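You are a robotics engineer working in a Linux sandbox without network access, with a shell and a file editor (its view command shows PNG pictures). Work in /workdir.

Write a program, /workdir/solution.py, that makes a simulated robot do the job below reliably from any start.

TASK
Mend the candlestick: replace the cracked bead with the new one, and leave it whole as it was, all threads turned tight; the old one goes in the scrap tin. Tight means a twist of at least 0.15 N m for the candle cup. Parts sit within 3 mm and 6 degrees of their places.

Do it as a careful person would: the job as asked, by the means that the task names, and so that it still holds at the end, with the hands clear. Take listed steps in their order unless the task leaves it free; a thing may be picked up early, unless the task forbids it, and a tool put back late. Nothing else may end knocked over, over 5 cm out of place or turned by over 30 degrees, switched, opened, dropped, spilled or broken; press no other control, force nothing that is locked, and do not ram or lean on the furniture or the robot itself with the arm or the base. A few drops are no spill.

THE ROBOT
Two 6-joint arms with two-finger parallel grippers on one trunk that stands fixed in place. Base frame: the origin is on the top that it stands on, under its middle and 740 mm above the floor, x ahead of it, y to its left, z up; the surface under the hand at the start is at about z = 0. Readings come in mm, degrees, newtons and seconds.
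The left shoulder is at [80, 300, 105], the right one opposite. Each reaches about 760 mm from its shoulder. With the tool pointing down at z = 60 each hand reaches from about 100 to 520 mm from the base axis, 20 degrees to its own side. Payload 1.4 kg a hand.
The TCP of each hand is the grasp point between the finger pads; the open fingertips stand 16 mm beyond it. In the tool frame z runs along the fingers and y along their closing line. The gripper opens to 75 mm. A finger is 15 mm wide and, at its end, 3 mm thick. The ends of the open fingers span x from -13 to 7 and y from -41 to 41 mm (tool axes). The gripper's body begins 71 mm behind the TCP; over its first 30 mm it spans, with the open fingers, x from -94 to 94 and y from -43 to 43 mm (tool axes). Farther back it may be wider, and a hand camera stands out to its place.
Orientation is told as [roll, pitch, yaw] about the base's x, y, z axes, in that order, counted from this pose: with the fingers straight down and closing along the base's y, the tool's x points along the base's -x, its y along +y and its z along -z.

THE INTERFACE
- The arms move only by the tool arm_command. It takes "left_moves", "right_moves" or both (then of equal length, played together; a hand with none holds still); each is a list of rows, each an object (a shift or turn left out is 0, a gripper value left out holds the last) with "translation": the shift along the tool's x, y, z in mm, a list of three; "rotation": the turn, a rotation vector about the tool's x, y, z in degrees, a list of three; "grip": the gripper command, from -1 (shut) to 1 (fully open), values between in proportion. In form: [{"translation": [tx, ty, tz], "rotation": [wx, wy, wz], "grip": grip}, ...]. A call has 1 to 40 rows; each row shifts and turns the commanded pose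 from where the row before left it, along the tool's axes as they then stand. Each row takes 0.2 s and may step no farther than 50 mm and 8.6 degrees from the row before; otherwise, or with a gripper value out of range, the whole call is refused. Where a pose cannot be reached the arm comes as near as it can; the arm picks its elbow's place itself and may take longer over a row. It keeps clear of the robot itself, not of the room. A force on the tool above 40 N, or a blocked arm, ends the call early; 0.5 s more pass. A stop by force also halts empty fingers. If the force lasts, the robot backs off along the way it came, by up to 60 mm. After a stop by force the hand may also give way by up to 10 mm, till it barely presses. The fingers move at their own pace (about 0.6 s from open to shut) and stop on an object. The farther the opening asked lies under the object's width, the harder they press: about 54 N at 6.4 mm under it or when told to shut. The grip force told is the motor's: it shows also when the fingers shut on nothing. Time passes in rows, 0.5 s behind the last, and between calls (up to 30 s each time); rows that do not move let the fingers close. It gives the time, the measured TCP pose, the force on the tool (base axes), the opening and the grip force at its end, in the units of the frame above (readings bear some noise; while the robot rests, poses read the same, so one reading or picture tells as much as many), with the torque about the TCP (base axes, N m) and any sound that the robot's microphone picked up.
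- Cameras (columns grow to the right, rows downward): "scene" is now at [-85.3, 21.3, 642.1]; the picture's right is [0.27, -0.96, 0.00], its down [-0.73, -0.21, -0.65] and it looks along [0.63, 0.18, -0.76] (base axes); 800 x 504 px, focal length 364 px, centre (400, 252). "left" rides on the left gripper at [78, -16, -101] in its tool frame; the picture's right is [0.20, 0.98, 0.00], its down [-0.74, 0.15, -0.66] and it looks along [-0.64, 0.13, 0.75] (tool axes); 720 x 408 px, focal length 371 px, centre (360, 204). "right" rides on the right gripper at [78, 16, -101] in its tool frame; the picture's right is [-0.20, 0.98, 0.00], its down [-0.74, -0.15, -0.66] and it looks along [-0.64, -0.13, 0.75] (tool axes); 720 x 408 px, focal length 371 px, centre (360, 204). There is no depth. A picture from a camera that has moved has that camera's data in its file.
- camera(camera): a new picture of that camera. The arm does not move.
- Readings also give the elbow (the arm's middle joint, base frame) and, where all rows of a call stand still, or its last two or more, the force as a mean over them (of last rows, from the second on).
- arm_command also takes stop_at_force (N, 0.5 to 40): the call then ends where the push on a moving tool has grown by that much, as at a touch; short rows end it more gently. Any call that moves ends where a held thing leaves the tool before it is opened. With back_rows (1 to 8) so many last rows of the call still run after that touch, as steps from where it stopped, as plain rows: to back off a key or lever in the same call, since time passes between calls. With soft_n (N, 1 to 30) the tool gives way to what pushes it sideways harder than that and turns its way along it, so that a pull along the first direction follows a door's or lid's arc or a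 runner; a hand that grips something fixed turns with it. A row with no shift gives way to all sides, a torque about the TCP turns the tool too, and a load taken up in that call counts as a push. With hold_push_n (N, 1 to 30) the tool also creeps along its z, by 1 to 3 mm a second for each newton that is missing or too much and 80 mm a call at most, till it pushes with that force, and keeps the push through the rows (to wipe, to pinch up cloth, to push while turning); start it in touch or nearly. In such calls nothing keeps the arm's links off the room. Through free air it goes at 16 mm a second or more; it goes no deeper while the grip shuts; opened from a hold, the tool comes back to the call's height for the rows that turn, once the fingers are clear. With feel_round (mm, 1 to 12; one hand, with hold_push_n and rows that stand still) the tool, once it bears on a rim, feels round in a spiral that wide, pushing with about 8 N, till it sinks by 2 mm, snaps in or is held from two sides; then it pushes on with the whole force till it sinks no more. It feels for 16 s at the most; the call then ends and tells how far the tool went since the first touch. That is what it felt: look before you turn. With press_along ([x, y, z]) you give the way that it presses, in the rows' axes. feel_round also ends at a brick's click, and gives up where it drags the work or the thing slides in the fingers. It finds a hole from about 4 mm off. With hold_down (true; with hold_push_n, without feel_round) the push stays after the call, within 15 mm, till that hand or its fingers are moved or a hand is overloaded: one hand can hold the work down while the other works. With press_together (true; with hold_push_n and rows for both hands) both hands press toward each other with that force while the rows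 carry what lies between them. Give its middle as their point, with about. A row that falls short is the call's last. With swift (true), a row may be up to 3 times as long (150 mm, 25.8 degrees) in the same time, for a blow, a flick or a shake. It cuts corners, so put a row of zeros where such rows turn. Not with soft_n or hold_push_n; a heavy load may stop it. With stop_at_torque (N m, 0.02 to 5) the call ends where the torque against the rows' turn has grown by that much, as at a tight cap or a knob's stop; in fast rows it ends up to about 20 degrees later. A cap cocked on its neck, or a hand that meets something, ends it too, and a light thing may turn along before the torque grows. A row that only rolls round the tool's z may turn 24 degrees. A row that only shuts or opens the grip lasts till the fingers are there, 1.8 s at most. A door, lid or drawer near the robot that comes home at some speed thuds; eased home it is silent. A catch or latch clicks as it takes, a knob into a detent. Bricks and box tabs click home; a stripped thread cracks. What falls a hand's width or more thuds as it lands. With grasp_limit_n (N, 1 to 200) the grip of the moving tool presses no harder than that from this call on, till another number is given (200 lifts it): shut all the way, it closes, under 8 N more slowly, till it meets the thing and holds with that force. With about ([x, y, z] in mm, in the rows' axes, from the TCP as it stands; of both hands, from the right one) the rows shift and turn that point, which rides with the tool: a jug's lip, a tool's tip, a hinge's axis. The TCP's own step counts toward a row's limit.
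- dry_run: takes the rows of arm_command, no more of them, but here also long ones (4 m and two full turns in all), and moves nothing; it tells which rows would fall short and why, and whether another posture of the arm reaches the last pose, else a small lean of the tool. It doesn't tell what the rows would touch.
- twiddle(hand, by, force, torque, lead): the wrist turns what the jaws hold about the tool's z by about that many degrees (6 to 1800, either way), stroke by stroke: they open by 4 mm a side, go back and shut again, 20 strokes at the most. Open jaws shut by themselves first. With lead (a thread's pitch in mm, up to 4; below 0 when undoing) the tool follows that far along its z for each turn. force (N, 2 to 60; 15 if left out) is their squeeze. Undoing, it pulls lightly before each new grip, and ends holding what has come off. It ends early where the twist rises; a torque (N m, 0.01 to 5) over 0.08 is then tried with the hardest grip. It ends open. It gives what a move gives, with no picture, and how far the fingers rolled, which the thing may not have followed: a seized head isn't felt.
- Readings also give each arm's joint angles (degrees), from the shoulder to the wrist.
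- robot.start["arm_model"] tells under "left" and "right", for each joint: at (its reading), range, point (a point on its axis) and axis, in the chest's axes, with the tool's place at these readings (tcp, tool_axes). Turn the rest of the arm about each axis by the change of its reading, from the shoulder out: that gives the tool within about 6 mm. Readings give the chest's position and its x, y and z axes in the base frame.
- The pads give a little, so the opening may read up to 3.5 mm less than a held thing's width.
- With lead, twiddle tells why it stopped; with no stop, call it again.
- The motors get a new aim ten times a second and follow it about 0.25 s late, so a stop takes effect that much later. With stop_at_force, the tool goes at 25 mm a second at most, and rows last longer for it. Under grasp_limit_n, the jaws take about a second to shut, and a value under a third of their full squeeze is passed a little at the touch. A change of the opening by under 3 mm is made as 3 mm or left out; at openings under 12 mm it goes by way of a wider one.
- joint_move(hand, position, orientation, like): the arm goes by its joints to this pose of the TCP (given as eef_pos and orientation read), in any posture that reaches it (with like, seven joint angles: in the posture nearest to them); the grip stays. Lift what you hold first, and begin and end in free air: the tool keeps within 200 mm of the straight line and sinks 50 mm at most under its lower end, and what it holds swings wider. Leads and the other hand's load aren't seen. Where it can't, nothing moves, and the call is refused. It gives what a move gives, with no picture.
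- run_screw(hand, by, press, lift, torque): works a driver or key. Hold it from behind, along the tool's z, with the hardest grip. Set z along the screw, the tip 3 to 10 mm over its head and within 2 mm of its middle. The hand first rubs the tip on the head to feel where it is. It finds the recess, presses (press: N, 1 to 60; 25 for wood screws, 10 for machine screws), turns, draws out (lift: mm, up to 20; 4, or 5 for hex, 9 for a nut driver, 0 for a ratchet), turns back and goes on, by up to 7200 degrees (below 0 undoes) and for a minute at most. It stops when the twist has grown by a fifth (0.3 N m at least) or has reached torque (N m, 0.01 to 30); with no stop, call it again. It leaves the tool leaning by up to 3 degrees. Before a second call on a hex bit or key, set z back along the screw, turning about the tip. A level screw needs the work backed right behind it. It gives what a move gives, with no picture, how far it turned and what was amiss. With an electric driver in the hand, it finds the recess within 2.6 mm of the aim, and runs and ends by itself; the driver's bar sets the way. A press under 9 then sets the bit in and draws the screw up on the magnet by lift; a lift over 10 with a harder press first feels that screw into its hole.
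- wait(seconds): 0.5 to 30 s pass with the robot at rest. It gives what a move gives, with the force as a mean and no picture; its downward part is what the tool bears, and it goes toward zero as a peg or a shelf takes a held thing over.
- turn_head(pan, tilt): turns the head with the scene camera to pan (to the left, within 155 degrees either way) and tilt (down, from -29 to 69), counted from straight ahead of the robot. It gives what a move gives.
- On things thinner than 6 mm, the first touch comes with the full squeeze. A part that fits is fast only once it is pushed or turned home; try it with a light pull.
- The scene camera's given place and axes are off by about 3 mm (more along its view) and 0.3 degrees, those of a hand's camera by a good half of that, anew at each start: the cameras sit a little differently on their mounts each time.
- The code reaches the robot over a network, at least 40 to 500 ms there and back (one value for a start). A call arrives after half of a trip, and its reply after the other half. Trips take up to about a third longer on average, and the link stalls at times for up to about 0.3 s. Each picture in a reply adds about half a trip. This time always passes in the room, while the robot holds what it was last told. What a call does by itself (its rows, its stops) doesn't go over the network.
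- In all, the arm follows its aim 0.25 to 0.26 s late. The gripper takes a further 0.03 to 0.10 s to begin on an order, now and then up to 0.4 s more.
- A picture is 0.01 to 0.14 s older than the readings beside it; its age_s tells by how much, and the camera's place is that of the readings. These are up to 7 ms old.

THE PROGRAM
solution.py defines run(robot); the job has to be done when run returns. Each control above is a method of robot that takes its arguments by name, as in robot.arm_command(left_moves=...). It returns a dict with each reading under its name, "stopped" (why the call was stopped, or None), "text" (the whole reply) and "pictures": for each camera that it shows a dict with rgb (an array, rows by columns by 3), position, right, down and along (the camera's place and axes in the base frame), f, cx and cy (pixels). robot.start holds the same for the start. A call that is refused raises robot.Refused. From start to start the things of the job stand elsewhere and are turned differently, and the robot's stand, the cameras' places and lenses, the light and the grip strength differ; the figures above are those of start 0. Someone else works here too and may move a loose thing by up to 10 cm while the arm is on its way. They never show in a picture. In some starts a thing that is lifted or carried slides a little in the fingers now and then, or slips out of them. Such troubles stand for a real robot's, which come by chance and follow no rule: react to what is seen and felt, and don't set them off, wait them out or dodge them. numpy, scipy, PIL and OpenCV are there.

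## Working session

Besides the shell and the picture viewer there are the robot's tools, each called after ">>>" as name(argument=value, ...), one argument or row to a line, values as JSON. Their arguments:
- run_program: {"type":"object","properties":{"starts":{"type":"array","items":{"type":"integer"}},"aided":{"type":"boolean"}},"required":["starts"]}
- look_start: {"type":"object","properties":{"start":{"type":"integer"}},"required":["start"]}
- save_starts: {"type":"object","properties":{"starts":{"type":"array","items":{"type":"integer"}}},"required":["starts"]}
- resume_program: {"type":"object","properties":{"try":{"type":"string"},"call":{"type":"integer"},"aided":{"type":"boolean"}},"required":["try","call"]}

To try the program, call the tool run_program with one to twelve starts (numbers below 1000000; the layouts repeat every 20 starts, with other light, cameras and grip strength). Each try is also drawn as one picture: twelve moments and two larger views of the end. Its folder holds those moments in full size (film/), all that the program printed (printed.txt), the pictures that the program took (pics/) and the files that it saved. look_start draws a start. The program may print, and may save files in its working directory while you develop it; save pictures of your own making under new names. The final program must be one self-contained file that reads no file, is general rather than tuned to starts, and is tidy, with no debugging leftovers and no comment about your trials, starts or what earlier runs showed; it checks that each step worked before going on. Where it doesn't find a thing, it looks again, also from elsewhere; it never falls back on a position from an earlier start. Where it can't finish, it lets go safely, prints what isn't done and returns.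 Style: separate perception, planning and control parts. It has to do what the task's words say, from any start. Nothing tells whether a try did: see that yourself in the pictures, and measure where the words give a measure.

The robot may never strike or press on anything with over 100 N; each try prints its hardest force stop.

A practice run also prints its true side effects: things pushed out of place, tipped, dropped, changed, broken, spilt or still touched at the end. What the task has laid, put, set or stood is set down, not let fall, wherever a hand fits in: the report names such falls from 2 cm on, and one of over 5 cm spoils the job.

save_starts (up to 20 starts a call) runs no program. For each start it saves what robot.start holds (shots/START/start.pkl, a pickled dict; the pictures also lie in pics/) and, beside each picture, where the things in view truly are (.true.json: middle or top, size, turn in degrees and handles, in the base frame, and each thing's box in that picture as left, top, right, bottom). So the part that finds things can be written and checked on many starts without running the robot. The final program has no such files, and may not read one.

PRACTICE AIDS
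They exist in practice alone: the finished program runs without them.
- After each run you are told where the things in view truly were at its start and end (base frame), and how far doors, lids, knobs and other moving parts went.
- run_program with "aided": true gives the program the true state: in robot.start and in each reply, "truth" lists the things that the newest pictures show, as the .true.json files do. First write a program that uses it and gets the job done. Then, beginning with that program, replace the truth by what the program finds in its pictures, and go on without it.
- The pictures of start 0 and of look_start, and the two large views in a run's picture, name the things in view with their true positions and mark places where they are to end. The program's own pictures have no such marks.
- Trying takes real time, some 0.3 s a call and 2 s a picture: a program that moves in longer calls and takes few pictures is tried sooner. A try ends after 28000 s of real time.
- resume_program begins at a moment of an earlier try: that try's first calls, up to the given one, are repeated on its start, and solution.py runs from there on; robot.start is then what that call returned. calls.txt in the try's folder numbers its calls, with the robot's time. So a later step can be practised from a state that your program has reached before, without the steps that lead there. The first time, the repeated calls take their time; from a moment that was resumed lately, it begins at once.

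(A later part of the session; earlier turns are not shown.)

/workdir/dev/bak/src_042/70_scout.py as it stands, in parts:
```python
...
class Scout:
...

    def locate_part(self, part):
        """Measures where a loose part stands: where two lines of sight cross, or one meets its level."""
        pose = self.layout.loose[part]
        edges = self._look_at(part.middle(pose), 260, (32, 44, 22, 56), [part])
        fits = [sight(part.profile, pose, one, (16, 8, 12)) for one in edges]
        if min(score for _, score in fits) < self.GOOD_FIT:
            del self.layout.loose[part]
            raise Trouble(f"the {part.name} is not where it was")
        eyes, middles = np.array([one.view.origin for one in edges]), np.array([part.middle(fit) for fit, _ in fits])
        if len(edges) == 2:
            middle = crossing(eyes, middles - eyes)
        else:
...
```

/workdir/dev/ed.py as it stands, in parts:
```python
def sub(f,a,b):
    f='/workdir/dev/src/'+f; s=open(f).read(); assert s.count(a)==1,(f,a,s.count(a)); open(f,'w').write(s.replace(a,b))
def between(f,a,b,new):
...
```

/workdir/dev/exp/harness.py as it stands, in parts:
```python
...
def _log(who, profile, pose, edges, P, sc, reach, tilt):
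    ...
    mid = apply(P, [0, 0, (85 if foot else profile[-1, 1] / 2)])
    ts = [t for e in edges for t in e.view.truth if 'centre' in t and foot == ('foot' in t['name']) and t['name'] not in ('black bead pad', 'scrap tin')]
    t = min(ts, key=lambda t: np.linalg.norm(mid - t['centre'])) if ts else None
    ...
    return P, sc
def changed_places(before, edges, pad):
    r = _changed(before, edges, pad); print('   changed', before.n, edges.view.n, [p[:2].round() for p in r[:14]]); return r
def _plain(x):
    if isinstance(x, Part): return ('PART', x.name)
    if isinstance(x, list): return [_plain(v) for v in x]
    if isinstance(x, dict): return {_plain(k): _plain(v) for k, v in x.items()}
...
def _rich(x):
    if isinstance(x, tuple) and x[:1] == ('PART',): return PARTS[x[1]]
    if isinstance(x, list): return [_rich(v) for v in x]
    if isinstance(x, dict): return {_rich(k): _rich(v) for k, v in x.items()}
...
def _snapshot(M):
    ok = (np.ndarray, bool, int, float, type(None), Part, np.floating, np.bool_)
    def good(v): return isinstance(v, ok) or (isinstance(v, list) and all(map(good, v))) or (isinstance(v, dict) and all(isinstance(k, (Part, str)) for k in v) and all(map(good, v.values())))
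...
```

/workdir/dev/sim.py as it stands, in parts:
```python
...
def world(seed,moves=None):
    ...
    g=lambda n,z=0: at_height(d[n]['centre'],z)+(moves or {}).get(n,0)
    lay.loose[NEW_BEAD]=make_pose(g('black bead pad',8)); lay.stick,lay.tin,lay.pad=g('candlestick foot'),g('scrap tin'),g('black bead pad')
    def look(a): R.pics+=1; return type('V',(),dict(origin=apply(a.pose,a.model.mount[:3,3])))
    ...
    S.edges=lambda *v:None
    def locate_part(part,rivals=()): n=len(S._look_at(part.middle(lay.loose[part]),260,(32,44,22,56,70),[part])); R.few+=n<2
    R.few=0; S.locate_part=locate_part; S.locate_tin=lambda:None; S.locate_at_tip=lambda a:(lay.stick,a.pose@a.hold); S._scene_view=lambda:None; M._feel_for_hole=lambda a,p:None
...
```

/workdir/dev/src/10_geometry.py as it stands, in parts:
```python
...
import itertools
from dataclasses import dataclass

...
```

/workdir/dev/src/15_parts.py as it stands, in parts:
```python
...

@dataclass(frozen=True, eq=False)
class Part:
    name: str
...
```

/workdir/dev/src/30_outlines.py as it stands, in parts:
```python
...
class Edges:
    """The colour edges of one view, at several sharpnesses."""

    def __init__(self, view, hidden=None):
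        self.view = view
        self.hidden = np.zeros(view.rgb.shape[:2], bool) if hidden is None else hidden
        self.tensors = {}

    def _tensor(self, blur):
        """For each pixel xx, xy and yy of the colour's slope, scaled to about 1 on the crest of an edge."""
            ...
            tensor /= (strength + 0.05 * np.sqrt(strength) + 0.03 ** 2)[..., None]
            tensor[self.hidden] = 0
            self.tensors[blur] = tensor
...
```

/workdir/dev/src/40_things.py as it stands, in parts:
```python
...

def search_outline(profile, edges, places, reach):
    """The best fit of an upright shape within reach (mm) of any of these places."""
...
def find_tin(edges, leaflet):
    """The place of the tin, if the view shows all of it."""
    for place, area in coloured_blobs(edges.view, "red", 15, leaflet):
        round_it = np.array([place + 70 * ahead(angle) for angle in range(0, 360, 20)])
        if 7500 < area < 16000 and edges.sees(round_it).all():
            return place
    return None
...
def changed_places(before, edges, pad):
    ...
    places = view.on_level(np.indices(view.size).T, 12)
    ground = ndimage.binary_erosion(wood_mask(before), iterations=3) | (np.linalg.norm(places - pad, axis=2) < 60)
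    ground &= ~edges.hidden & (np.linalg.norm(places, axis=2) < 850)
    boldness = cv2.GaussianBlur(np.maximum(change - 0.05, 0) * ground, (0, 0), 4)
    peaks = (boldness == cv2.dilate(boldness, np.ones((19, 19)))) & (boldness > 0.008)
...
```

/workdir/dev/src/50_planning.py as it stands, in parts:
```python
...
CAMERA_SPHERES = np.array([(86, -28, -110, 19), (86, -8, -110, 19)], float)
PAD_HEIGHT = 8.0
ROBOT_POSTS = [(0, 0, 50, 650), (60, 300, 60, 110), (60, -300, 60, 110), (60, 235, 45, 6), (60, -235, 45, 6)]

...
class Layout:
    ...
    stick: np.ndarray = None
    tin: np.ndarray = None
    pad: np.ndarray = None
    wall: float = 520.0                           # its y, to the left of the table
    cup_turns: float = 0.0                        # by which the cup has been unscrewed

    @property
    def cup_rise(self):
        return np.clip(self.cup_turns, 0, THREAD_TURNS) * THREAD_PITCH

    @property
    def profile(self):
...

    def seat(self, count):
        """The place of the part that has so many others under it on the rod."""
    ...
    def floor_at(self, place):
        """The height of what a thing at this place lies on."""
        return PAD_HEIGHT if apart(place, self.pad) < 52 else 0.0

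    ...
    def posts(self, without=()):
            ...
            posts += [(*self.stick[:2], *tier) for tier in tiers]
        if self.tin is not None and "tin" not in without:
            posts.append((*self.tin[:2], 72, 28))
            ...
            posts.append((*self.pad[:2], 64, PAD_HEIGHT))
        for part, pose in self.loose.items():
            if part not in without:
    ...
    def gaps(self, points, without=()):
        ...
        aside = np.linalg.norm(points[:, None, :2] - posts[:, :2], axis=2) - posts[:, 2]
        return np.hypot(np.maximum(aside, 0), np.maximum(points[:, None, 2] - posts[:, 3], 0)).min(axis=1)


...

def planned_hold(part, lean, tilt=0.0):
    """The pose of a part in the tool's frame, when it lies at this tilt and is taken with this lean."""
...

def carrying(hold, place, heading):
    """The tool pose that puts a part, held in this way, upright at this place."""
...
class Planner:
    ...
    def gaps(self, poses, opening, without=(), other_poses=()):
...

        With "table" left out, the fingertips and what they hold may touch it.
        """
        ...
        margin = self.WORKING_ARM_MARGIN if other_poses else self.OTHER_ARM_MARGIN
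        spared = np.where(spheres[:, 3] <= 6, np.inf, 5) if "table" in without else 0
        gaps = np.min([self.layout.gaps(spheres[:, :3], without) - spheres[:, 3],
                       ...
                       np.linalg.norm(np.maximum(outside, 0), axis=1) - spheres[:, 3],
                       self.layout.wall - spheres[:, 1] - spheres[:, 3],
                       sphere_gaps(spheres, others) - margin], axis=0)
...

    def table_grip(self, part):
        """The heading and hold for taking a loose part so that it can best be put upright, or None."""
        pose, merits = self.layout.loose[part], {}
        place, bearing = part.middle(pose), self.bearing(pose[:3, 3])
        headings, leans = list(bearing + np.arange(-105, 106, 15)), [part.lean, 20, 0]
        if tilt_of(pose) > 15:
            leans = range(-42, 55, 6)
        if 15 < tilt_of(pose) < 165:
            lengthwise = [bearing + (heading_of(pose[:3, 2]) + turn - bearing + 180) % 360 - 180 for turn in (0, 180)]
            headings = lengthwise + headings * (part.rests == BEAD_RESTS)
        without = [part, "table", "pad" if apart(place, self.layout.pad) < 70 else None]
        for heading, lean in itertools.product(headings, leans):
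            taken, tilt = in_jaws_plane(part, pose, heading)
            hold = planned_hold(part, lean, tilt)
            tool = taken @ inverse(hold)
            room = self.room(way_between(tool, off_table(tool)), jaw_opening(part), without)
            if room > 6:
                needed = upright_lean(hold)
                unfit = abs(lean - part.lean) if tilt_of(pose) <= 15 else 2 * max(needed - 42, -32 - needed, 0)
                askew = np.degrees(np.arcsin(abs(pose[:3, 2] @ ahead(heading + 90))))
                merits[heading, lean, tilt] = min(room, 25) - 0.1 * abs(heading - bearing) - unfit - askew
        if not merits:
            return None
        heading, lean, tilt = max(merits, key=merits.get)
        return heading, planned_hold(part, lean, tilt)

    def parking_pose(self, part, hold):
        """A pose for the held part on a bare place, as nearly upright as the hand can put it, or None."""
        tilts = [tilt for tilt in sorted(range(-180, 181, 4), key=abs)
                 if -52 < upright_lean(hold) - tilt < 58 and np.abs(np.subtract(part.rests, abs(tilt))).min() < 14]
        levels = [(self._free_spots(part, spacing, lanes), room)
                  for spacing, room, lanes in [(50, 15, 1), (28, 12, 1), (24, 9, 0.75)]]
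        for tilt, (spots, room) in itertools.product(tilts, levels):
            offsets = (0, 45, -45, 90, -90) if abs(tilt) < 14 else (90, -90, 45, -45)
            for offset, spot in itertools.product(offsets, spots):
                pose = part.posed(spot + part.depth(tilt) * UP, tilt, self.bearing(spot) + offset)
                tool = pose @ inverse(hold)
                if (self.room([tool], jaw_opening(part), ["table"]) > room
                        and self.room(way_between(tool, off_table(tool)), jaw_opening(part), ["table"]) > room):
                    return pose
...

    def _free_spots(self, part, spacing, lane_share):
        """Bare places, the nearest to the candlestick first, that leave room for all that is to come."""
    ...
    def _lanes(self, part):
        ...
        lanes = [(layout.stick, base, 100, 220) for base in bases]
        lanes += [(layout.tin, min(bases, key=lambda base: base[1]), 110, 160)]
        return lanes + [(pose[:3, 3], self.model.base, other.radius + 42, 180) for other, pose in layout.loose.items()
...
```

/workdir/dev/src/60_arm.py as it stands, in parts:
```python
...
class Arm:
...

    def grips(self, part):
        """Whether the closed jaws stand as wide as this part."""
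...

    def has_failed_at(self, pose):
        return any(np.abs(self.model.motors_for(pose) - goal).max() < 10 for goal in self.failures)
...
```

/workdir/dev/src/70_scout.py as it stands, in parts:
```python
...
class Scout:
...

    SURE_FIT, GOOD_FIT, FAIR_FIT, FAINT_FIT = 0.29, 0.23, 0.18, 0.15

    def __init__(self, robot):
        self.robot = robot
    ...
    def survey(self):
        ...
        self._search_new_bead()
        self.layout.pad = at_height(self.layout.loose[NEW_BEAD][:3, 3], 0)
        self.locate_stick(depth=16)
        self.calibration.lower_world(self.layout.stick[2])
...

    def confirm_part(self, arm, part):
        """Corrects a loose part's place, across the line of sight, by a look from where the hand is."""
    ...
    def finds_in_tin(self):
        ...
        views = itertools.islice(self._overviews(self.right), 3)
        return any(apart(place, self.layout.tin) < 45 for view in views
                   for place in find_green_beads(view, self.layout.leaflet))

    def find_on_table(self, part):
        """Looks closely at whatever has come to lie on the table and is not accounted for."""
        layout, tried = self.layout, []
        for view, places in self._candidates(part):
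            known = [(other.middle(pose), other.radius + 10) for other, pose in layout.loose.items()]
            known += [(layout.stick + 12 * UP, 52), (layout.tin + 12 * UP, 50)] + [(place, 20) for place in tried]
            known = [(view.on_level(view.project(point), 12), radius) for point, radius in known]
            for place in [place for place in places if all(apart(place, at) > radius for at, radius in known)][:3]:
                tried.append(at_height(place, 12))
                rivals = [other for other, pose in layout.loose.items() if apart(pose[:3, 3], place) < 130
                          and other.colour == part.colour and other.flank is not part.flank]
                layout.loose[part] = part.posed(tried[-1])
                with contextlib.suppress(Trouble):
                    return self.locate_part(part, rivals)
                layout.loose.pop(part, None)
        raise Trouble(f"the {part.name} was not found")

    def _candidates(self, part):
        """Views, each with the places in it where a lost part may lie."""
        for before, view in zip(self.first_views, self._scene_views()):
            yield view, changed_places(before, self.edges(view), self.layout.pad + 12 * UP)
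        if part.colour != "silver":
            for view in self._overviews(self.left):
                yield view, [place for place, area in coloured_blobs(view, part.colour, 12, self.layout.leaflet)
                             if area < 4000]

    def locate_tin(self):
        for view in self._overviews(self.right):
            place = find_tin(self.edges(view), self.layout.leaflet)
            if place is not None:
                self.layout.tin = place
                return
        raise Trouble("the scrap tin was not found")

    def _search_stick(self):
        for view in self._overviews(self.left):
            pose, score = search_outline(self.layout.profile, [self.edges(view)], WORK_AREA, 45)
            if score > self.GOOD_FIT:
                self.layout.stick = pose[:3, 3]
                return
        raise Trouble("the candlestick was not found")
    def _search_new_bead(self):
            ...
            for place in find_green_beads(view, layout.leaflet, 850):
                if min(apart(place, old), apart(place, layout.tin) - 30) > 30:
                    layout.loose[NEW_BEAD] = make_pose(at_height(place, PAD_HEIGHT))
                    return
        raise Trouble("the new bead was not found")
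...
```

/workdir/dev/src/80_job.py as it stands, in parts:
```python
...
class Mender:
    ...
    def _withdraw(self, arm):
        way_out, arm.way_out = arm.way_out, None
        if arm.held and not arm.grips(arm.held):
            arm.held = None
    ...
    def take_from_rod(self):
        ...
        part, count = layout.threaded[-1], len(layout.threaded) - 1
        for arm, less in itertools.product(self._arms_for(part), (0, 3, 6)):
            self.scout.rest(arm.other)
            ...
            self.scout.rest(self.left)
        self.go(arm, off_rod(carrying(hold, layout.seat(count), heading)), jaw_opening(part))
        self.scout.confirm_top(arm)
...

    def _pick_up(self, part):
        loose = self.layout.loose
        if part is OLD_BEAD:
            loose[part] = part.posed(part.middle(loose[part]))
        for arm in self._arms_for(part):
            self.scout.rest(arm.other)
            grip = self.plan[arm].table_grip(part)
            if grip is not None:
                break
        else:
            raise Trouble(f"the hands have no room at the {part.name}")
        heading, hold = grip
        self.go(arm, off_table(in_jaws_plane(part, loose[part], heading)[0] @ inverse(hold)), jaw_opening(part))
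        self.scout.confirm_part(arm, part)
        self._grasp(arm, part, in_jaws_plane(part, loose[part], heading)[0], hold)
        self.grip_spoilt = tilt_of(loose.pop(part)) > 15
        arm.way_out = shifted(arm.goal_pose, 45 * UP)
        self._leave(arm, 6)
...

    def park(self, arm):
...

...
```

```bash
cd /workdir/dev; cat > /tmp/e.py <<'E'
from ed import *
# ---- parts
sub(PA,'''    @property
    def reversible(self):
        return max(self.rests) < 180

''','')
open('/workdir/dev/src/'+PA,'a').write('''

@dataclass(frozen=True)
class Box:
    """The tin or the pad: its outer size, the height of its floor, and where it stands."""

    size: tuple
    floor: float
    place: np.ndarray = None
    heading: float = 0.0

    def outside(self, points):
        """The level distance of each point from its sides; below 0 within them."""
        beyond = np.abs((points - self.place) @ rot(2, self.heading))[..., :2] - np.divide(self.size[:2], 2)
        return np.linalg.norm(np.maximum(beyond, 0), axis=-1) + np.minimum(beyond.max(axis=-1), 0)

    def gaps(self, points):
        outside, (to_floor, to_top) = self.outside(points), np.maximum(points[:, 2] - [[self.floor], [self.size[2]]], 0)
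        return np.minimum(np.hypot(np.maximum(outside, 0), to_floor),
                          np.hypot(np.maximum(np.abs(outside + 2) - 2, 0), to_top))


TIN, PAD = Box((110, 90, 28), 4), Box((90, 90, 8), 8)
''')
sub(G,"from dataclasses import dataclass","from dataclasses import dataclass, replace")
# ---- outlines
sub(OU,'''    """The colour edges of one view, at several sharpnesses."""

    def __init__(self, view, hidden=None):
        self.view = view
''','''    """The colour edges of one view, at several sharpnesses.

    Nothing can be seen in the hidden pixels; those that are taken show something else than what is sought.
    """

    def __init__(self, view, hidden=None, taken=False):
        self.view, self.taken = view, taken
''')
sub(OU,"tensor[self.hidden] = 0","tensor[self.hidden | self.taken] = 0")
open('/workdir/dev/src/'+OU,'a').write('''

def fit_box(box, near, edges, reach=15):
    """The box set near this place, and turned, so that its rim lies on the edges in the view."""
    corners = np.array([(1, 1, 2), (-1, 1, 2), (-1, -1, 2), (1, -1, 2)]) * box.size / 2
    sides = np.roll(corners, 1, axis=0) - corners
    rim = np.vstack([corners + sides * share for share in np.linspace(0.1, 0.9, 15)])
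    steps = np.arange(-reach, reach + 1, 1.5)
    places = at_height(near, 0) + np.array(list(itertools.product(steps, steps, [0])))
    headings = np.arange(0, 180, 3)
    scores = np.array([edges.support(rim @ turn, np.tile(unit(sides), (15, 1)) @ turn, places, 0.8).mean(axis=1)
                       for turn in (rot(2, -heading) for heading in headings)])
    heading, place = np.unravel_index(scores.argmax(), scores.shape)
    return replace(box, place=places[place], heading=headings[heading])
''')
# ---- things
sub(TH,'''def search_outline(''','''def silhouettes(view, poses):
    """Mask of the parts that have these poses, with their edges."""
    mask = np.zeros(view.rgb.shape[:2], np.uint8)
    for part, pose in poses.items():
        rings = apply(pose, [radius * ahead(angle) + z * UP for radius, z in part.flank for angle in range(0, 360, 20)])
        if apply(inverse(view.pose), rings)[:, 2].min() > 30:
            cv2.fillConvexPoly(mask, cv2.convexHull(np.int32(view.project(rings))), 1)
    return cv2.dilate(mask, np.ones((7, 7))) > 0


def search_outline(''')
sub(TH,'''    """The place of the tin, if the view shows all of it."""''','''    """The tin, if the view shows all of it."""''')
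sub(TH,'''edges.sees(round_it).all():
            return place''','''edges.sees(round_it).all():
            return fit_box(TIN, place, edges)''')
sub(TH,'''def changed_places(before, edges, pad):
    """Where something small lies that an earlier view from the same pose lacks, on the wood or the pad."""''','''def changed_places(before, edges, boxes):
    """Where something small lies that an earlier view from the same pose lacks, on the wood or the boxes."""''')
sub(TH,'''    ground = ndimage.binary_erosion(wood_mask(before), iterations=3) | (np.linalg.norm(places - pad, axis=2) < 60)
''','''    ground = ndimage.binary_erosion(wood_mask(before), iterations=3)
    ground |= np.min([box.outside(places) for box in boxes], axis=0) < 25
''')
# ---- planning
sub(PL,"PAD_HEIGHT = 8.0\n","")
sub(PL,'''    tin: np.ndarray = None
    pad: np.ndarray = None
''','''    tin: Box = None
    pad: Box = None
''')
sub(PL,'''    def seat(self''','''    @property
    def boxes(self):
        return [box for box in (self.tin, self.pad) if box]

    def seat(self''')
sub(PL,"        return PAD_HEIGHT if apart(place, self.pad) < 52 else 0.0","        return max(box.floor * (box.outside(place) < 0) for box in self.boxes)")
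between(PL,'        if self.tin is not None and "tin"',"        for part, pose in self.loose.items():","")
sub(PL,'''        return np.hypot(np.maximum(aside, 0), np.maximum(points[:, None, 2] - posts[:, 3], 0)).min(axis=1)
''','''        gaps = np.hypot(np.maximum(aside, 0), np.maximum(points[:, None, 2] - posts[:, 3], 0)).min(axis=1)
        return np.min([gaps, *(box.gaps(points) for box in self.boxes)], axis=0)
''')
between(PL,"def planned_hold(","def carrying(",'''def planned_hold(part, lean, tilt=0.0, turn=0.0):
    """The pose of a part in the tool's frame, when it is taken with this lean.

    It lies at this tilt, its top toward the hand's heading, or with a turn of 90 degrees toward one of the jaws.
    """
    pose, axes = part.posed(part.depth(tilt) * UP, tilt, turn), leaning(0, lean)
    point = part.middle(pose) if turn else apply(pose, part.grip_height * UP)
    return inverse(make_pose(at_height(point, max(point[2], 9)) - GRASP_DEPTH * axes[:, 2], axes)) @ pose


def as_gripped(part, pose, heading):
    """The tilt and the turn, as for planned_hold, into which jaws with this heading swivel a loose part."""
    across = pose[:3, 2] @ ahead(heading + 90)
    if abs(across) > 0.9:
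        return tilt_of(pose), 90 * np.sign(across)
    return heading_of((pose[2, 2], pose[:3, 2] @ ahead(heading))), 0


def by_ends(hold):
    return abs(hold[1, 2]) > 0.7


def upright_lean(hold):
    """The lean of the fingers at which a part that is held in this way, not by its ends, is upright."""
    return -heading_of((-hold[2, 2], hold[0, 2]))


def jaw_span(part, hold):
    return part.height if by_ends(hold) else 2 * part.radius


def jaw_opening(part, hold):
    return min(jaw_span(part, hold) + 22, 75)


''')
sub(PL,'''        With "table" left out, the fingertips and what they hold may touch it.''','''        With "table" left out, the fingertips and what they hold may touch it, and brush what stands on it.''')
between(PL,'        spared = np.where(',"                       self.layout.wall -",'''        low, tips = "table" in without, ("table" in without) & (spheres[:, 3] <= 6)
        gaps = np.min([self.layout.gaps(spheres[:, :3], without) - spheres[:, 3] + 4 * low + 5 * tips,
                       np.where(tips, np.inf, spheres[:, 2] - spheres[:, 3] + 5 * low),
                       np.linalg.norm(np.maximum(outside, 0), axis=1) - spheres[:, 3] + 9 * tips,
''')
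between(PL,"    def table_grip(","    def _free_spots(",'''    def table_grip(self, part):
        """The best way to take a loose part so that it can be put upright: its merit, heading and hold."""
        pose, grips = self.layout.loose[part], [(-np.inf, None, None)]
        place, bearing, upright = part.middle(pose), self.bearing(pose[:3, 3]), tilt_of(pose) <= 15
        first = bearing if upright else heading_of(pose[:3, 2])
        for heading in first + np.arange(0, 360, 15):
            tilt, turn = as_gripped(part, pose, heading)
            taken, offset = part.posed(place, tilt, heading + turn), abs((heading - bearing + 180) % 360 - 180)
            askew = np.degrees(np.arccos(min(taken[:3, 2] @ pose[:3, 2], 1)))
            if offset > 125 or askew > (70 if part.rests == BEAD_RESTS else 20):
                continue
            for lean in [part.lean, 20, 0, -20, 65] if upright else range(-42, 67, 6):
                hold = planned_hold(part, lean, tilt, turn)
                tool, needed = taken @ inverse(hold), upright_lean(hold)
                room = self.room(way_between(tool, off_table(tool)), jaw_opening(part, hold), [part, "table"])
                unfit = 1.5 * max(needed - 42, -32 - needed, 0) if not turn else 120 + abs(lean - 20) / 5
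                unfit = abs(lean - part.lean) if upright else min(unfit, 100 + unfit / 6)
                if room > 2:
                    grips.append((min(room, 25, 6 * room - 50) - offset / 10 - unfit - askew, heading, hold))
        return max(grips, key=lambda grip: grip[0])

    def parking_pose(self, part, hold):
        """A pose for the held part on a bare place, as nearly upright as the hand can put it, or None."""
        tilts = [tilt for tilt in sorted(range(-180, 181, 4), key=abs)
                 if -52 < upright_lean(hold) - tilt < 58 and np.abs(np.subtract(part.rests, abs(tilt))).min() < 14]
        levels = [(self._free_spots(part, spacing, lanes), room)
                  for spacing, room, lanes in [(50, 15, 1), (28, 12, 1), (24, 9, 0.75)]]
        opening = jaw_opening(part, hold)
        for tilt, (spots, room) in itertools.product([87] if by_ends(hold) else tilts, levels):
            offsets = (0, 45, -45, 90, -90) if abs(tilt) < 14 else (180 * (tilt > 0), 90, -90, 135, -135, 45, -45)
            for offset, spot in itertools.product(offsets, spots):
                pose = part.posed(spot + part.depth(tilt) * UP, tilt, self.bearing(spot) + offset)
                tool = pose @ inverse(hold)
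                if (self.room([tool], opening, ["table"]) > room
                        and self.room(way_between(tool, off_table(tool)), opening, ["table"]) > room):
                    return pose
        return None

''')
sub(PL,"[(layout.tin, min(","[(layout.tin.place, min(")
# ---- arm
between(AR,"    def grips(self","    def has_failed_at",'''    def grips(self, span):
        """Whether the closed jaws stand as wide as a thing of this span."""
        return -8.5 < self.opening - span < 3

    def still_holds(self):
        return self.grips(jaw_span(self.held, self.hold))

''')
# ---- scout
sub(SC,"        self.layout.pad = at_height(self.layout.loose[NEW_BEAD][:3, 3], 0)\n","")
sub(SC,'''                    layout.loose[NEW_BEAD] = make_pose(at_height(place, PAD_HEIGHT))
''','''                    layout.loose[NEW_BEAD] = make_pose(at_height(place, PAD.floor))
                    layout.pad = fit_box(PAD, place, self.edges(view))
''')
sub(SC,"if min(apart(place, old), apart(place, layout.tin) - 30) > 30:","if apart(place, old) > 30 and layout.tin.outside(place) > 5:")
sub(SC,"apart(place, self.layout.tin) < 45 for","self.layout.tin.outside(place) < -5 for")
sub(SC,'''            place = find_tin(self.edges(view), self.layout.leaflet)
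            if place is not None:
                self.layout.tin = place
''','''            tin = find_tin(self.edges(view), self.layout.leaflet)
            if tin:
                self.layout.tin = tin
''')
between(SC,"    def locate_part(","    def confirm_part(",'''    def locate_part(self, part):
        """Measures how a loose part lies."""
        layout = self.layout
        middle = part.middle(layout.loose[part])
        edges = self._look_at(middle, 260, self.TABLE_DIPS, [part])
        layout.loose[part], score = find_lying(part, middle, edges, layout.floor_at(middle))
        if score < self.SURE_FIT:
            del layout.loose[part]
            raise Trouble(f"the {part.name} is not where it was")

''')
sub(SC,"0.29, 0.23, 0.18, 0.15\n","0.29, 0.23, 0.18, 0.15\n    TABLE_DIPS = (32, 44, 22, 56, 70)             # of the line of sight to a loose part, the best first\n")
between(SC,"    def find_on_table(","    def locate_tin(",'''    def find_on_table(self, part):
        """Looks closely at whatever has come to lie on the table; at last also round the things that are known."""
        layout, tried, crowded = self.layout, [], []
        for view, places in self._candidates(part):
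            known = [(other.middle(pose), other.radius + 10) for other, pose in layout.loose.items()]
            known += [(layout.stick + 12 * UP, 45), (layout.pad.place + 22 * UP, 15), (layout.tin.place + 18 * UP, 15)]
            known = [(view.on_level(view.project(point), 12), radius) for point, radius in known]
            apart_from_all = [all(apart(place, at) > radius for at, radius in known) for place in places]
            crowded += [place for place, alone in zip(places, apart_from_all) if not alone]
            if self._finds_among(part, list(itertools.compress(places, apart_from_all))[:2], tried):
                return
        if not self._finds_among(part, crowded, tried):
            raise Trouble(f"the {part.name} was not found")

    def _finds_among(self, part, places, tried):
        for place in places:
            if all(apart(place, other) > 25 for other in tried):
                tried.append(at_height(place, 12))
                with contextlib.suppress(Trouble):
                    if self._finds_near(part, tried[-1]):
                        return True
        return False

    def _finds_near(self, part, place):
        """Whether a close look shows a lost part about this place, and not another one that has been moved."""
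        layout, loose = self.layout, self.layout.loose
        edges = self._look_at(place, 260, self.TABLE_DIPS[1:], list(loose))
        rest = [Edges(one.view, one.hidden, silhouettes(one.view, loose)) for one in edges]
        centres = [place] + [place + 30 * ahead(angle) for angle in range(0, 360, 60)]
        pose, score = max((find_lying(part, centre, rest, layout.floor_at(centre)) for centre in centres),
                          key=lambda fit: fit[1])
        if score < self.SURE_FIT:
            return False
        middle = part.middle(pose)
        fits = {other: find_lying(other, middle, edges, layout.floor_at(middle)) for other in [part, *loose]
                if other is part or (other.colour == part.colour and other.flank is not part.flank)}
        winner = max(fits, key=lambda other: fits[other][1] * (1.15 if other is part else 1))
        loose[winner] = pose if winner is part else fits[winner][0]
        return winner is part

    def _candidates(self, part):
        """Views, each with the places in it where a lost part may lie."""
        for before, view in zip(self.first_views, self._scene_views()):
            yield view, changed_places(before, self.edges(view), self.layout.boxes)
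        if part.colour != "silver":
            for view in self._overviews(self.left):
                yield view, [place for place, area in coloured_blobs(view, part.colour, 12, self.layout.leaflet)
                             if area < 4000]

''')
# ---- job
sub(JO,"if arm.held and not arm.grips(arm.held):","if arm.held and not arm.still_holds():")
sub(JO,"for arm, less in itertools.product(self._arms_for(part), (0, 3, 6)):","for less, arm in itertools.product((0, 3, 6), self._arms_for(part)):")
sub(JO,"layout.seat(count), heading)), jaw_opening(part))","layout.seat(count), heading)), jaw_opening(part, hold))")
between(JO,"    def _pick_up(","    def park(",'''    def _pick_up(self, part):
        loose, grips = self.layout.loose, {}
        if part is OLD_BEAD:
            loose[part] = part.posed(part.middle(loose[part]))
        for arm in self._arms_for(part):
            self.scout.rest(arm.other)
            grips[arm] = self.plan[arm].table_grip(part)
            if grips[arm][0] > -40:
                break
        arm = max(grips, key=lambda arm: grips[arm][0])
        _, heading, hold = grips[arm]
        if hold is None:
            raise Trouble(f"the hands have no room at the {part.name}")
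        tilt, turn = as_gripped(part, loose[part], heading)

        def taken():
            return part.posed(part.middle(loose[part]), tilt, heading + turn)

        self.scout.rest(arm.other)
        self.go(arm, off_table(taken() @ inverse(hold)), jaw_opening(part, hold))
        self.scout.confirm_part(arm, part)
        self._grasp(arm, part, taken(), hold)
        self.grip_spoilt = tilt_of(loose.pop(part)) > 15
        arm.way_out = shifted(arm.goal_pose, 45 * UP)
        self._leave(arm, 6)
        self._check_grip(arm)

''')
sub(JO,"self._set_down(arm, tool, jaw_opening(part))","self._set_down(arm, tool, jaw_opening(part, arm.hold))")
sub(JO,"self.layout.tin + 5 * UP,","self.layout.tin.place + (TIN.floor + 1) * UP,")
sub(JO,'''poses_for, jaw_opening(arm.held), ["table", "tin"])''','''poses_for, jaw_opening(arm.held, hold), ["table"])''')
sub(JO,"self._let_go(arm, off_rod, jaw_opening(part))","self._let_go(arm, off_rod, jaw_opening(part, arm.hold))")
sub(JO,'''poses_for, jaw_opening(part), ["stack"],''','''poses_for, jaw_opening(part, hold), ["stack"],''')
between(JO,"    def _close_on(","    def _lift_off_rod(",'''    def _close_on(self, arm, part, part_pose):
        hold = inverse(arm.pose) @ part_pose
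        self._squeeze(arm, part, jaw_span(part, hold), self.SQUEEZE)
        hold[1, 3] -= part.middle(hold)[1]
        arm.held, arm.hold, self.grip_spoilt = part, hold, False

    def _squeeze(self, arm, part, span, force):
        """The jaws are not told to shut all the way, lest they seize the rod if the part slips out."""
        arm.set_jaws(span - 11, force)
        if not arm.grips(span):
            raise Trouble(f"the jaws missed the {part.name}")

    def _check_grip(self, arm):
        if not arm.still_holds():
            raise Trouble(f"the {arm.held.name} slipped out of the jaws")

''')
sub(JO,"self._squeeze(self.left, CUP, force)","self._squeeze(self.left, CUP, 2 * CUP.radius, force)")
s=open('/workdir/dev/sim.py').read()
s=s.replace("lay.stick,lay.tin,lay.pad=g('candlestick foot'),g('scrap tin'),g('black bead pad')","lay.stick=g('candlestick foot'); lay.tin,lay.pad=[replace(b,place=g(n),heading=d[n]['yaw']) for b,n in((TIN,'scrap tin'),(PAD,'black bead pad'))]")
open('/workdir/dev/sim.py','w').write(s)
s=open('/workdir/dev/exp/harness.py').read()
s=s.replace("    if isinstance(x, Part): return ('PART', x.name)","    if isinstance(x, Part): return ('PART', x.name)\n    if isinstance(x, Box): return ('BOX', vars(x))")
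s=s.replace("    if isinstance(x, list): return [_rich(v)","    if isinstance(x, tuple) and x[:1] == ('BOX',): return Box(**x[1])\n    if isinstance(x, list): return [_rich(v)")
s=s.replace("type(None), Part,","type(None), Part, Box,")
s=s.replace("def _plain(x):","""_box = fit_box
def fit_box(box, near, edges):
    b = _box(box, near, edges); t = [t for t in edges.view.truth if t['name'] == ('scrap tin' if box is TIN else 'black bead pad')]
    print('   box', b.size, b.place, b.heading, t and ((b.place - t[0]['centre'])[:2], (b.heading - t[0]['yaw'] + 45) % (180 if box is TIN else 90) - 45)); return b
def _plain(x):""")
open('/workdir/dev/exp/harness.py','w').write(s)
s=open('/workdir/dev/st.py').read()
s=s.replace("    if isinstance(x, list): return [_rich(v)","    if isinstance(x, tuple) and x[:1] == ('BOX',): return Box(**x[1])\n    if isinstance(x, list): return [_rich(v)")
open('/workdir/dev/st.py','w').write(s)
E
./py /tmp/e.py; ./mk.sh exp/harness.py; cat > t47.py <<'E'
from rec import *
# box fits on the scene views after the calibration
for run in sorted(os.path.basename(d) for d in glob.glob('../runs/04[23]_*')):
    REC,files=load(run); o=[]
    for n,pose,f,c,_,truth in REC['views']:
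        if n and n>21 and 'scene' in files[n-1]:
            e=edges_of(files,(n,pose,f,c,np.zeros(800*504//8,np.uint8),truth)); T={t['name']:t for t in truth}
            lf=make_pose([900,0,0],LEAFLET_ABOUT[:3,:3]); t0=time.time()
            tin=find_tin(e,lf); pl=min(find_green_beads(e.view,lf,850),key=lambda p:apart(p,T['black bead pad']['centre']),default=None)
            for b,k,m in((tin,'scrap tin',180),(pl is not None and fit_box(PAD,pl,e),'black bead pad',90)):
                o.append(b and ((b.place-T[k]['centre'])[:2].round().tolist(),float((b.heading-T[k]['yaw']+45)%m-45)))
            break
    print(run,o,round(time.time()-t0,1))
E
./py t47.py; bash simall.sh | cut -c1-40,120-260
```

```text
042_start31 [([-18.0, -1.0], -1.0), ([-17.0, -9.0], 0.0)] 0.3
042_start32 [([-14.0, 3.0], 0.0), ([-17.0, -3.0], 1.0)] 0.3
042_start33 [([-9.0, 0.0], 0.0), ([-13.0, -8.0], 1.0)] 0.2
042_start34 [([-13.0, 3.0], -1.0), ([-14.0, -6.0], 1.0)] 0.2
042_start35 [([-17.0, 8.0], 1.0), ([-19.0, -2.0], 0.0)] 0.2
042_start36 [([-11.0, 2.0], 1.0), ([-14.0, -5.0], 0.0)] 0.2
042_start37 [([-18.0, 2.0], -1.0), ([-18.0, -5.0], -1.0)] 0.2
042_start38 [([-17.0, 1.0], 1.0), ([-17.0, -6.0], -2.0)] 0.2
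043_start39 [([-12.0, 1.0], -1.0), ([-12.0, -4.0], 1.0)] 0.2
043_start40 [([-11.0, 3.0], -1.0), ([-8.0, -4.0], -1.0)] 0.2
043_start41 [([-9.0, 5.0], 1.0), ([-11.0, -2.0], -1.0)] 0.2
0 [310. 150.] ok 397 3473 57 few 0 [('st2, (97, 'rest')) legs 4 gap (19, '_look_at') {'parking_pose': 15.9, 'table_grip': 0.4} 28
1 [226. -52.] ok 408 3407 57 few 0 [('st2, (97, 'rest')) legs 2 gap (8, '_pick_up') {'parking_pose': 14.8, 'table_grip': 0.2} 26
2 [193. 152.] ok 399 3547 53 few 0 [('st3, (41, 'take_from_rod')) legs 3 gap (17, '_pick_up') {'parking_pose': 14.0, 'table_grip': 0.2} 24
3 [127. 107.] ok 417 3885 55 few 1 [('st3, (40, 'take_from_rod')) legs 3 gap (7, 'put_in_tin') {'parking_pose': 8.5, 'table_grip': 0.2} 23
4 [243.  39.] ok 392 3347 57 few 0 [('st2, (48, 'take_from_rod')) legs 2 gap (17, '_look_at') {'parking_pose': 16.0, 'table_grip': 0.2} 27
5 [313. 192.] ok 395 3490 56 few 1 [('st2, (45, 'park')) legs 2 gap (19, '_pick_up') {'parking_pose': 16.5, 'table_grip': 0.2} 27
6 [342. 126.] ok 390 3343 56 few 1 [('st2, (41, 'take_from_rod')) legs 2 gap (18, '_look_at') {'parking_pose': 15.9, 'table_grip': 0.2} 25
7 [318. 116.] ok 390 3391 56 few 1 [('st2, (33, '_pick_up')) legs 2 gap (17, '_look_at') {'parking_pose': 19.8, 'table_grip': 0.2} 32
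8 [206. 147.] ok 402 3561 53 few 0 [('st3, (41, 'take_from_rod')) legs 3 gap (16, 'thread_on') {'parking_pose': 17.6, 'table_grip': 0.2} 30
9 [168.  94.] ok 392 3625 53 few 0 [('st3, (40, 'take_from_rod')) legs 3 gap (14, '_reach_for_cup') {'parking_pose': 13.8, 'table_grip': 0.2} 22
10 [179.  68.] ok 418 3582 61 few 0 [('s 2, (60, '_look_at')) legs 3 gap (4, '_pick_up') {'parking_pose': 16.4, 'table_grip': 0.3} 29
11 [202.  73.] ok 402 3492 57 few 0 [('s 2, (65, '_look_at')) legs 2 gap (16, '_pick_up') {'parking_pose': 13.8, 'table_grip': 0.2} 24
12 [235.  59.] ok 410 3474 60 few 1 [('s 2, (62, '_look_at')) legs 2 gap (3, '_pick_up') {'parking_pose': 20.9, 'table_grip': 0.2} 34
13 [342. 137.] ok 392 3354 56 few 1 [('s 3, (48, 'take_from_rod')) legs 3 gap (19, 'park') {'parking_pose': 14.4, 'table_grip': 0.3} 29
14 [294. 161.] ok 403 3494 57 few 0 [('s 2, (13, 'park')) legs 2 gap (13, 'park') {'parking_pose': 21.0, 'table_grip': 0.3} 36
15 [179.   0.] ok 431 3371 57 few 0 [('s, (40, 'take_from_rod')) legs 3 gap (15, '_pick_up') {'parking_pose': 21.1, 'table_grip': 0.3} 36
16 [384. 106.] ok 404 3457 55 few 2 [('s 3, (97, 'rest')) legs 3 gap (6, '_pick_up') {'parking_pose': 19.8, 'table_grip': 0.2} 33
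17 [280.  71.] ok 392 3339 57 few 0 [('s 2, (55, '_look_at')) legs 2 gap (19, '_look_at') {'parking_pose': 13.4, 'table_grip': 0.2} 22
18 [390.  93.] ok 397 3459 55 few 2 [('s 2, (97, 'rest')) legs 4 gap (6, '_pick_up') {'parking_pose': 13.9, 'table_grip': 0.2} 24
19 [322.  50.] ok 407 3422 60 few 1 [('s 2, (34, 'take_from_rod')) legs 2 gap (16, 'put_in_tin') {'parking_pose': 12.2, 'table_grip': 0.2} 22Traceback (most recent call last):
  File "/workdir/dev/t47.py", line 11, in <module>
    o.append(b and ((b.place-T[k]['centre'])[:2].round().tolist(),float((b.heading-T[k]['yaw']+45)%m-45)))
                             ~^^^
KeyError: 'scrap tin'
```

```bash
cd /workdir/dev; cat > t48.py <<'E'
from sim import *
R,M=world(0); p=M.plan[M.left]; lay=M.layout
m,h,hold=p.table_grip(NEW_BEAD); print(m,h,upright_lean(hold),p.bearing(lay.pad.place))
for lean in (49,20):
  for hh in (0,15,-15):
    hold=planned_hold(NEW_BEAD,lean); tool=carrying(hold,lay.loose[NEW_BEAD][:3,3],hh)
    print(lean,hh,p.gaps(way_between(tool,off_table(tool)),57,[NEW_BEAD,'table']),[round(p.model.slack(q)) for q in way_between(tool,off_table(tool))])
print(as_gripped(NEW_BEAD,lay.loose[NEW_BEAD],20.), M.left.failures)
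E
./py t48.py
```

```text
14.942591522241756 55.568014209009334 49.00000000000001 10.56801420900933
49 0 [19.44 32.56 19.19  4.59] [-5, -4, -3, -1]
49 15 [19.44 32.56 24.72 10.39] [-5, -5, -4, -2]
49 -15 [19.44 32.56 38.45 29.88] [-1, 0, 2, 4]
20 0 [18.46 37.26 56.05 62.58] [24, 26, 28, 31]
20 15 [18.46 37.26 56.05 67.71] [24, 26, 28, 30]
20 -15 [18.46 37.26 56.05 71.29] [25, 27, 29, 32]
(np.float64(0.0), 0) []
```

```bash
cd /workdir/dev; cat > /tmp/e.py <<'E'
from ed import *
sub(PA,"@dataclass(frozen=True)\nclass Box","@dataclass(frozen=True, eq=False)\nclass Box")
sub(PL,"for box in self.boxes)], axis=0)","for box in self.boxes if box not in without)], axis=0)")
sub(JO,'''        heading = self.plan[arm].best_heading(place, poses_for, jaw_opening(arm.held, hold), ["table"])''','''        heading = self.plan[arm].best_heading(place, poses_for, jaw_opening(arm.held, hold), ["table", tin])''')
sub(JO,"        place, hold = self.layout.tin.place + (TIN.floor + 1) * UP, planned_hold(arm.held, 25)","        tin, hold = self.layout.tin, planned_hold(arm.held, 25)\n        place = tin.place + (tin.floor + 1) * UP")
E
./py /tmp/e.py; ./mk.sh exp/harness.py; bash simall.sh | cut -c1-40,120-260
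```

```text
0 [310. 150.] ok 379 3310 53 few 0 [('st2, (70, '_look_at')) legs 2 gap (19, '_look_at') {'parking_pose': 0.1, 'table_grip': 0.2} 11
1 [226. -52.] ok 393 3305 53 few 0 [('st2, (97, 'rest')) legs 2 gap (8, '_pick_up') {'parking_pose': 0.2, 'table_grip': 0.2} 11
2 [193. 152.] ok 387 3463 49 few 0 [('st3, (41, 'take_from_rod')) legs 3 gap (17, '_pick_up') {'parking_pose': 0.1, 'table_grip': 0.2} 11
3 [127. 107.] ok 403 3746 51 few 1 [('st3, (40, 'take_from_rod')) legs 3 gap (17, '_look_at') {'parking_pose': 0.2, 'table_grip': 0.2} 9
4 [243.  39.] ok 380 3260 53 few 0 [('st2, (48, 'take_from_rod')) legs 2 gap (17, '_look_at') {'parking_pose': 0.1, 'table_grip': 0.2} 8
5 [313. 192.] ok 381 3366 53 few 0 [('st2, (24, 'take_from_rod')) legs 2 gap (19, '_pick_up') {'parking_pose': 0.3, 'table_grip': 0.2} 11
6 [342. 126.] ok 378 3258 52 few 1 [('st2, (41, 'take_from_rod')) legs 2 gap (18, '_look_at') {'parking_pose': 0.1, 'table_grip': 0.2} 9
7 [318. 116.] ok 377 3302 52 few 1 [('st2, (48, 'take_from_rod')) legs 2 gap (17, '_look_at') {'parking_pose': 0.2, 'table_grip': 0.2} 9
8 [206. 147.] ok 389 3471 49 few 0 [('st3, (41, 'take_from_rod')) legs 3 gap (16, 'thread_on') {'parking_pose': 0.2, 'table_grip': 0.2} 11
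9 [168.  94.] ok 379 3534 49 few 0 [('st3, (40, 'take_from_rod')) legs 3 gap (14, '_reach_for_cup') {'parking_pose': 0.3, 'table_grip': 0.3} 10
10 [179.  68.] ok 406 3494 57 few 0 [('s 2, (60, '_look_at')) legs 3 gap (4, '_pick_up') {'parking_pose': 0.1, 'table_grip': 0.2} 13
11 [202.  73.] ok 390 3407 53 few 0 [('s 2, (65, '_look_at')) legs 2 gap (16, '_pick_up') {'parking_pose': 0.1, 'table_grip': 0.3} 10
12 [235.  59.] ok 397 3384 56 few 1 [('s 2, (62, '_look_at')) legs 2 gap (3, '_pick_up') {'parking_pose': 0.2, 'table_grip': 0.2} 11
13 [342. 137.] ok 379 3269 52 few 1 [('s 3, (48, 'take_from_rod')) legs 3 gap (19, 'park') {'parking_pose': 0.2, 'table_grip': 0.3} 10
14 [294. 161.] ok 390 3403 53 few 0 [('s 2, (97, 'rest')) legs 2 gap (13, 'park') {'parking_pose': 0.1, 'table_grip': 0.3} 13
15 [179.   0.] ok 419 3287 53 few 0 [('s, (48, 'take_from_rod')) legs 3 gap (15, '_pick_up') {'parking_pose': 0.1, 'table_grip': 0.2} 8
16 [384. 106.] ok 386 3304 51 few 2 [('s 3, (56, '_look_at')) legs 3 gap (6, '_pick_up') {'parking_pose': 0.1, 'table_grip': 0.2} 9
17 [280.  71.] ok 379 3249 53 few 0 [('s 2, (55, '_look_at')) legs 2 gap (19, '_look_at') {'parking_pose': 0.1, 'table_grip': 0.2} 8
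18 [390.  93.] ok 379 3291 51 few 2 [('s 2, (24, '_look_at')) legs 2 gap (6, '_pick_up') {'parking_pose': 0.1, 'table_grip': 0.2} 7
19 [322.  50.] ok 393 3329 56 few 1 [('s 2, (34, 'take_from_rod')) legs 2 gap (18, '_look_at') {'parking_pose': 0.3, 'table_grip': 0.2} 11
```

```bash
cd /workdir; ls; ls dev dev/src; wc -l dev/src/*.py solution.py; ls runs | tail -15
```

```text
dev
pics
runs
shots
solution.py
start0
dev:
ba.py
ba2.py
bak
base.py
e1.py
e2.py
ed.py
exp
fitm.py
fitm2.py
kin.py
lg.sh
lib.py
mk.sh
mkr.sh
ov.py
plot.py
py
rec.py
sheet.py
sim.py
simall.sh
src
src_v1
st.py
t10.py
t11.py
t12.py
t13.py
t14.py
t15.py
t16.py
t17.py
t18.py
t19.py
t20.py
t21.py
t22.py
t23.py
t24.py
t25.py
t26.py
t27.py
t28.py
t29.py
t3.py
t30.py
t31.py
t32.py
t33.py
t34.py
t35.py
t36.py
t37.py
t38.py
t4.py
t40.py
t41.py
t42.py
t43.py
t44.py
t45.py
t46.py
t47.py
t48.py
t5.py
t6.py
t7.py
t8.py
t9.py
t_cal.py
t_tip.py
t_tip2.py
x.sh
x2.sh

dev/src:
10_geometry.py
15_parts.py
20_calibration.py
30_outlines.py
40_things.py
50_planning.py
60_arm.py
70_scout.py
80_job.py
   193 dev/src/10_geometry.py
   107 dev/src/15_parts.py
   294 dev/src/20_calibration.py
   130 dev/src/30_outlines.py
   232 dev/src/40_things.py
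   380 dev/src/50_planning.py
   169 dev/src/60_arm.py
   269 dev/src/70_scout.py
   441 dev/src/80_job.py
  2381 solution.py
  4596 total
041_start31
042_start31
042_start32
042_start33
042_start34
042_start35
042_start36
042_start37
042_start38
043_start39
043_start40
043_start41
043_start42
043_start43
043_start44
```

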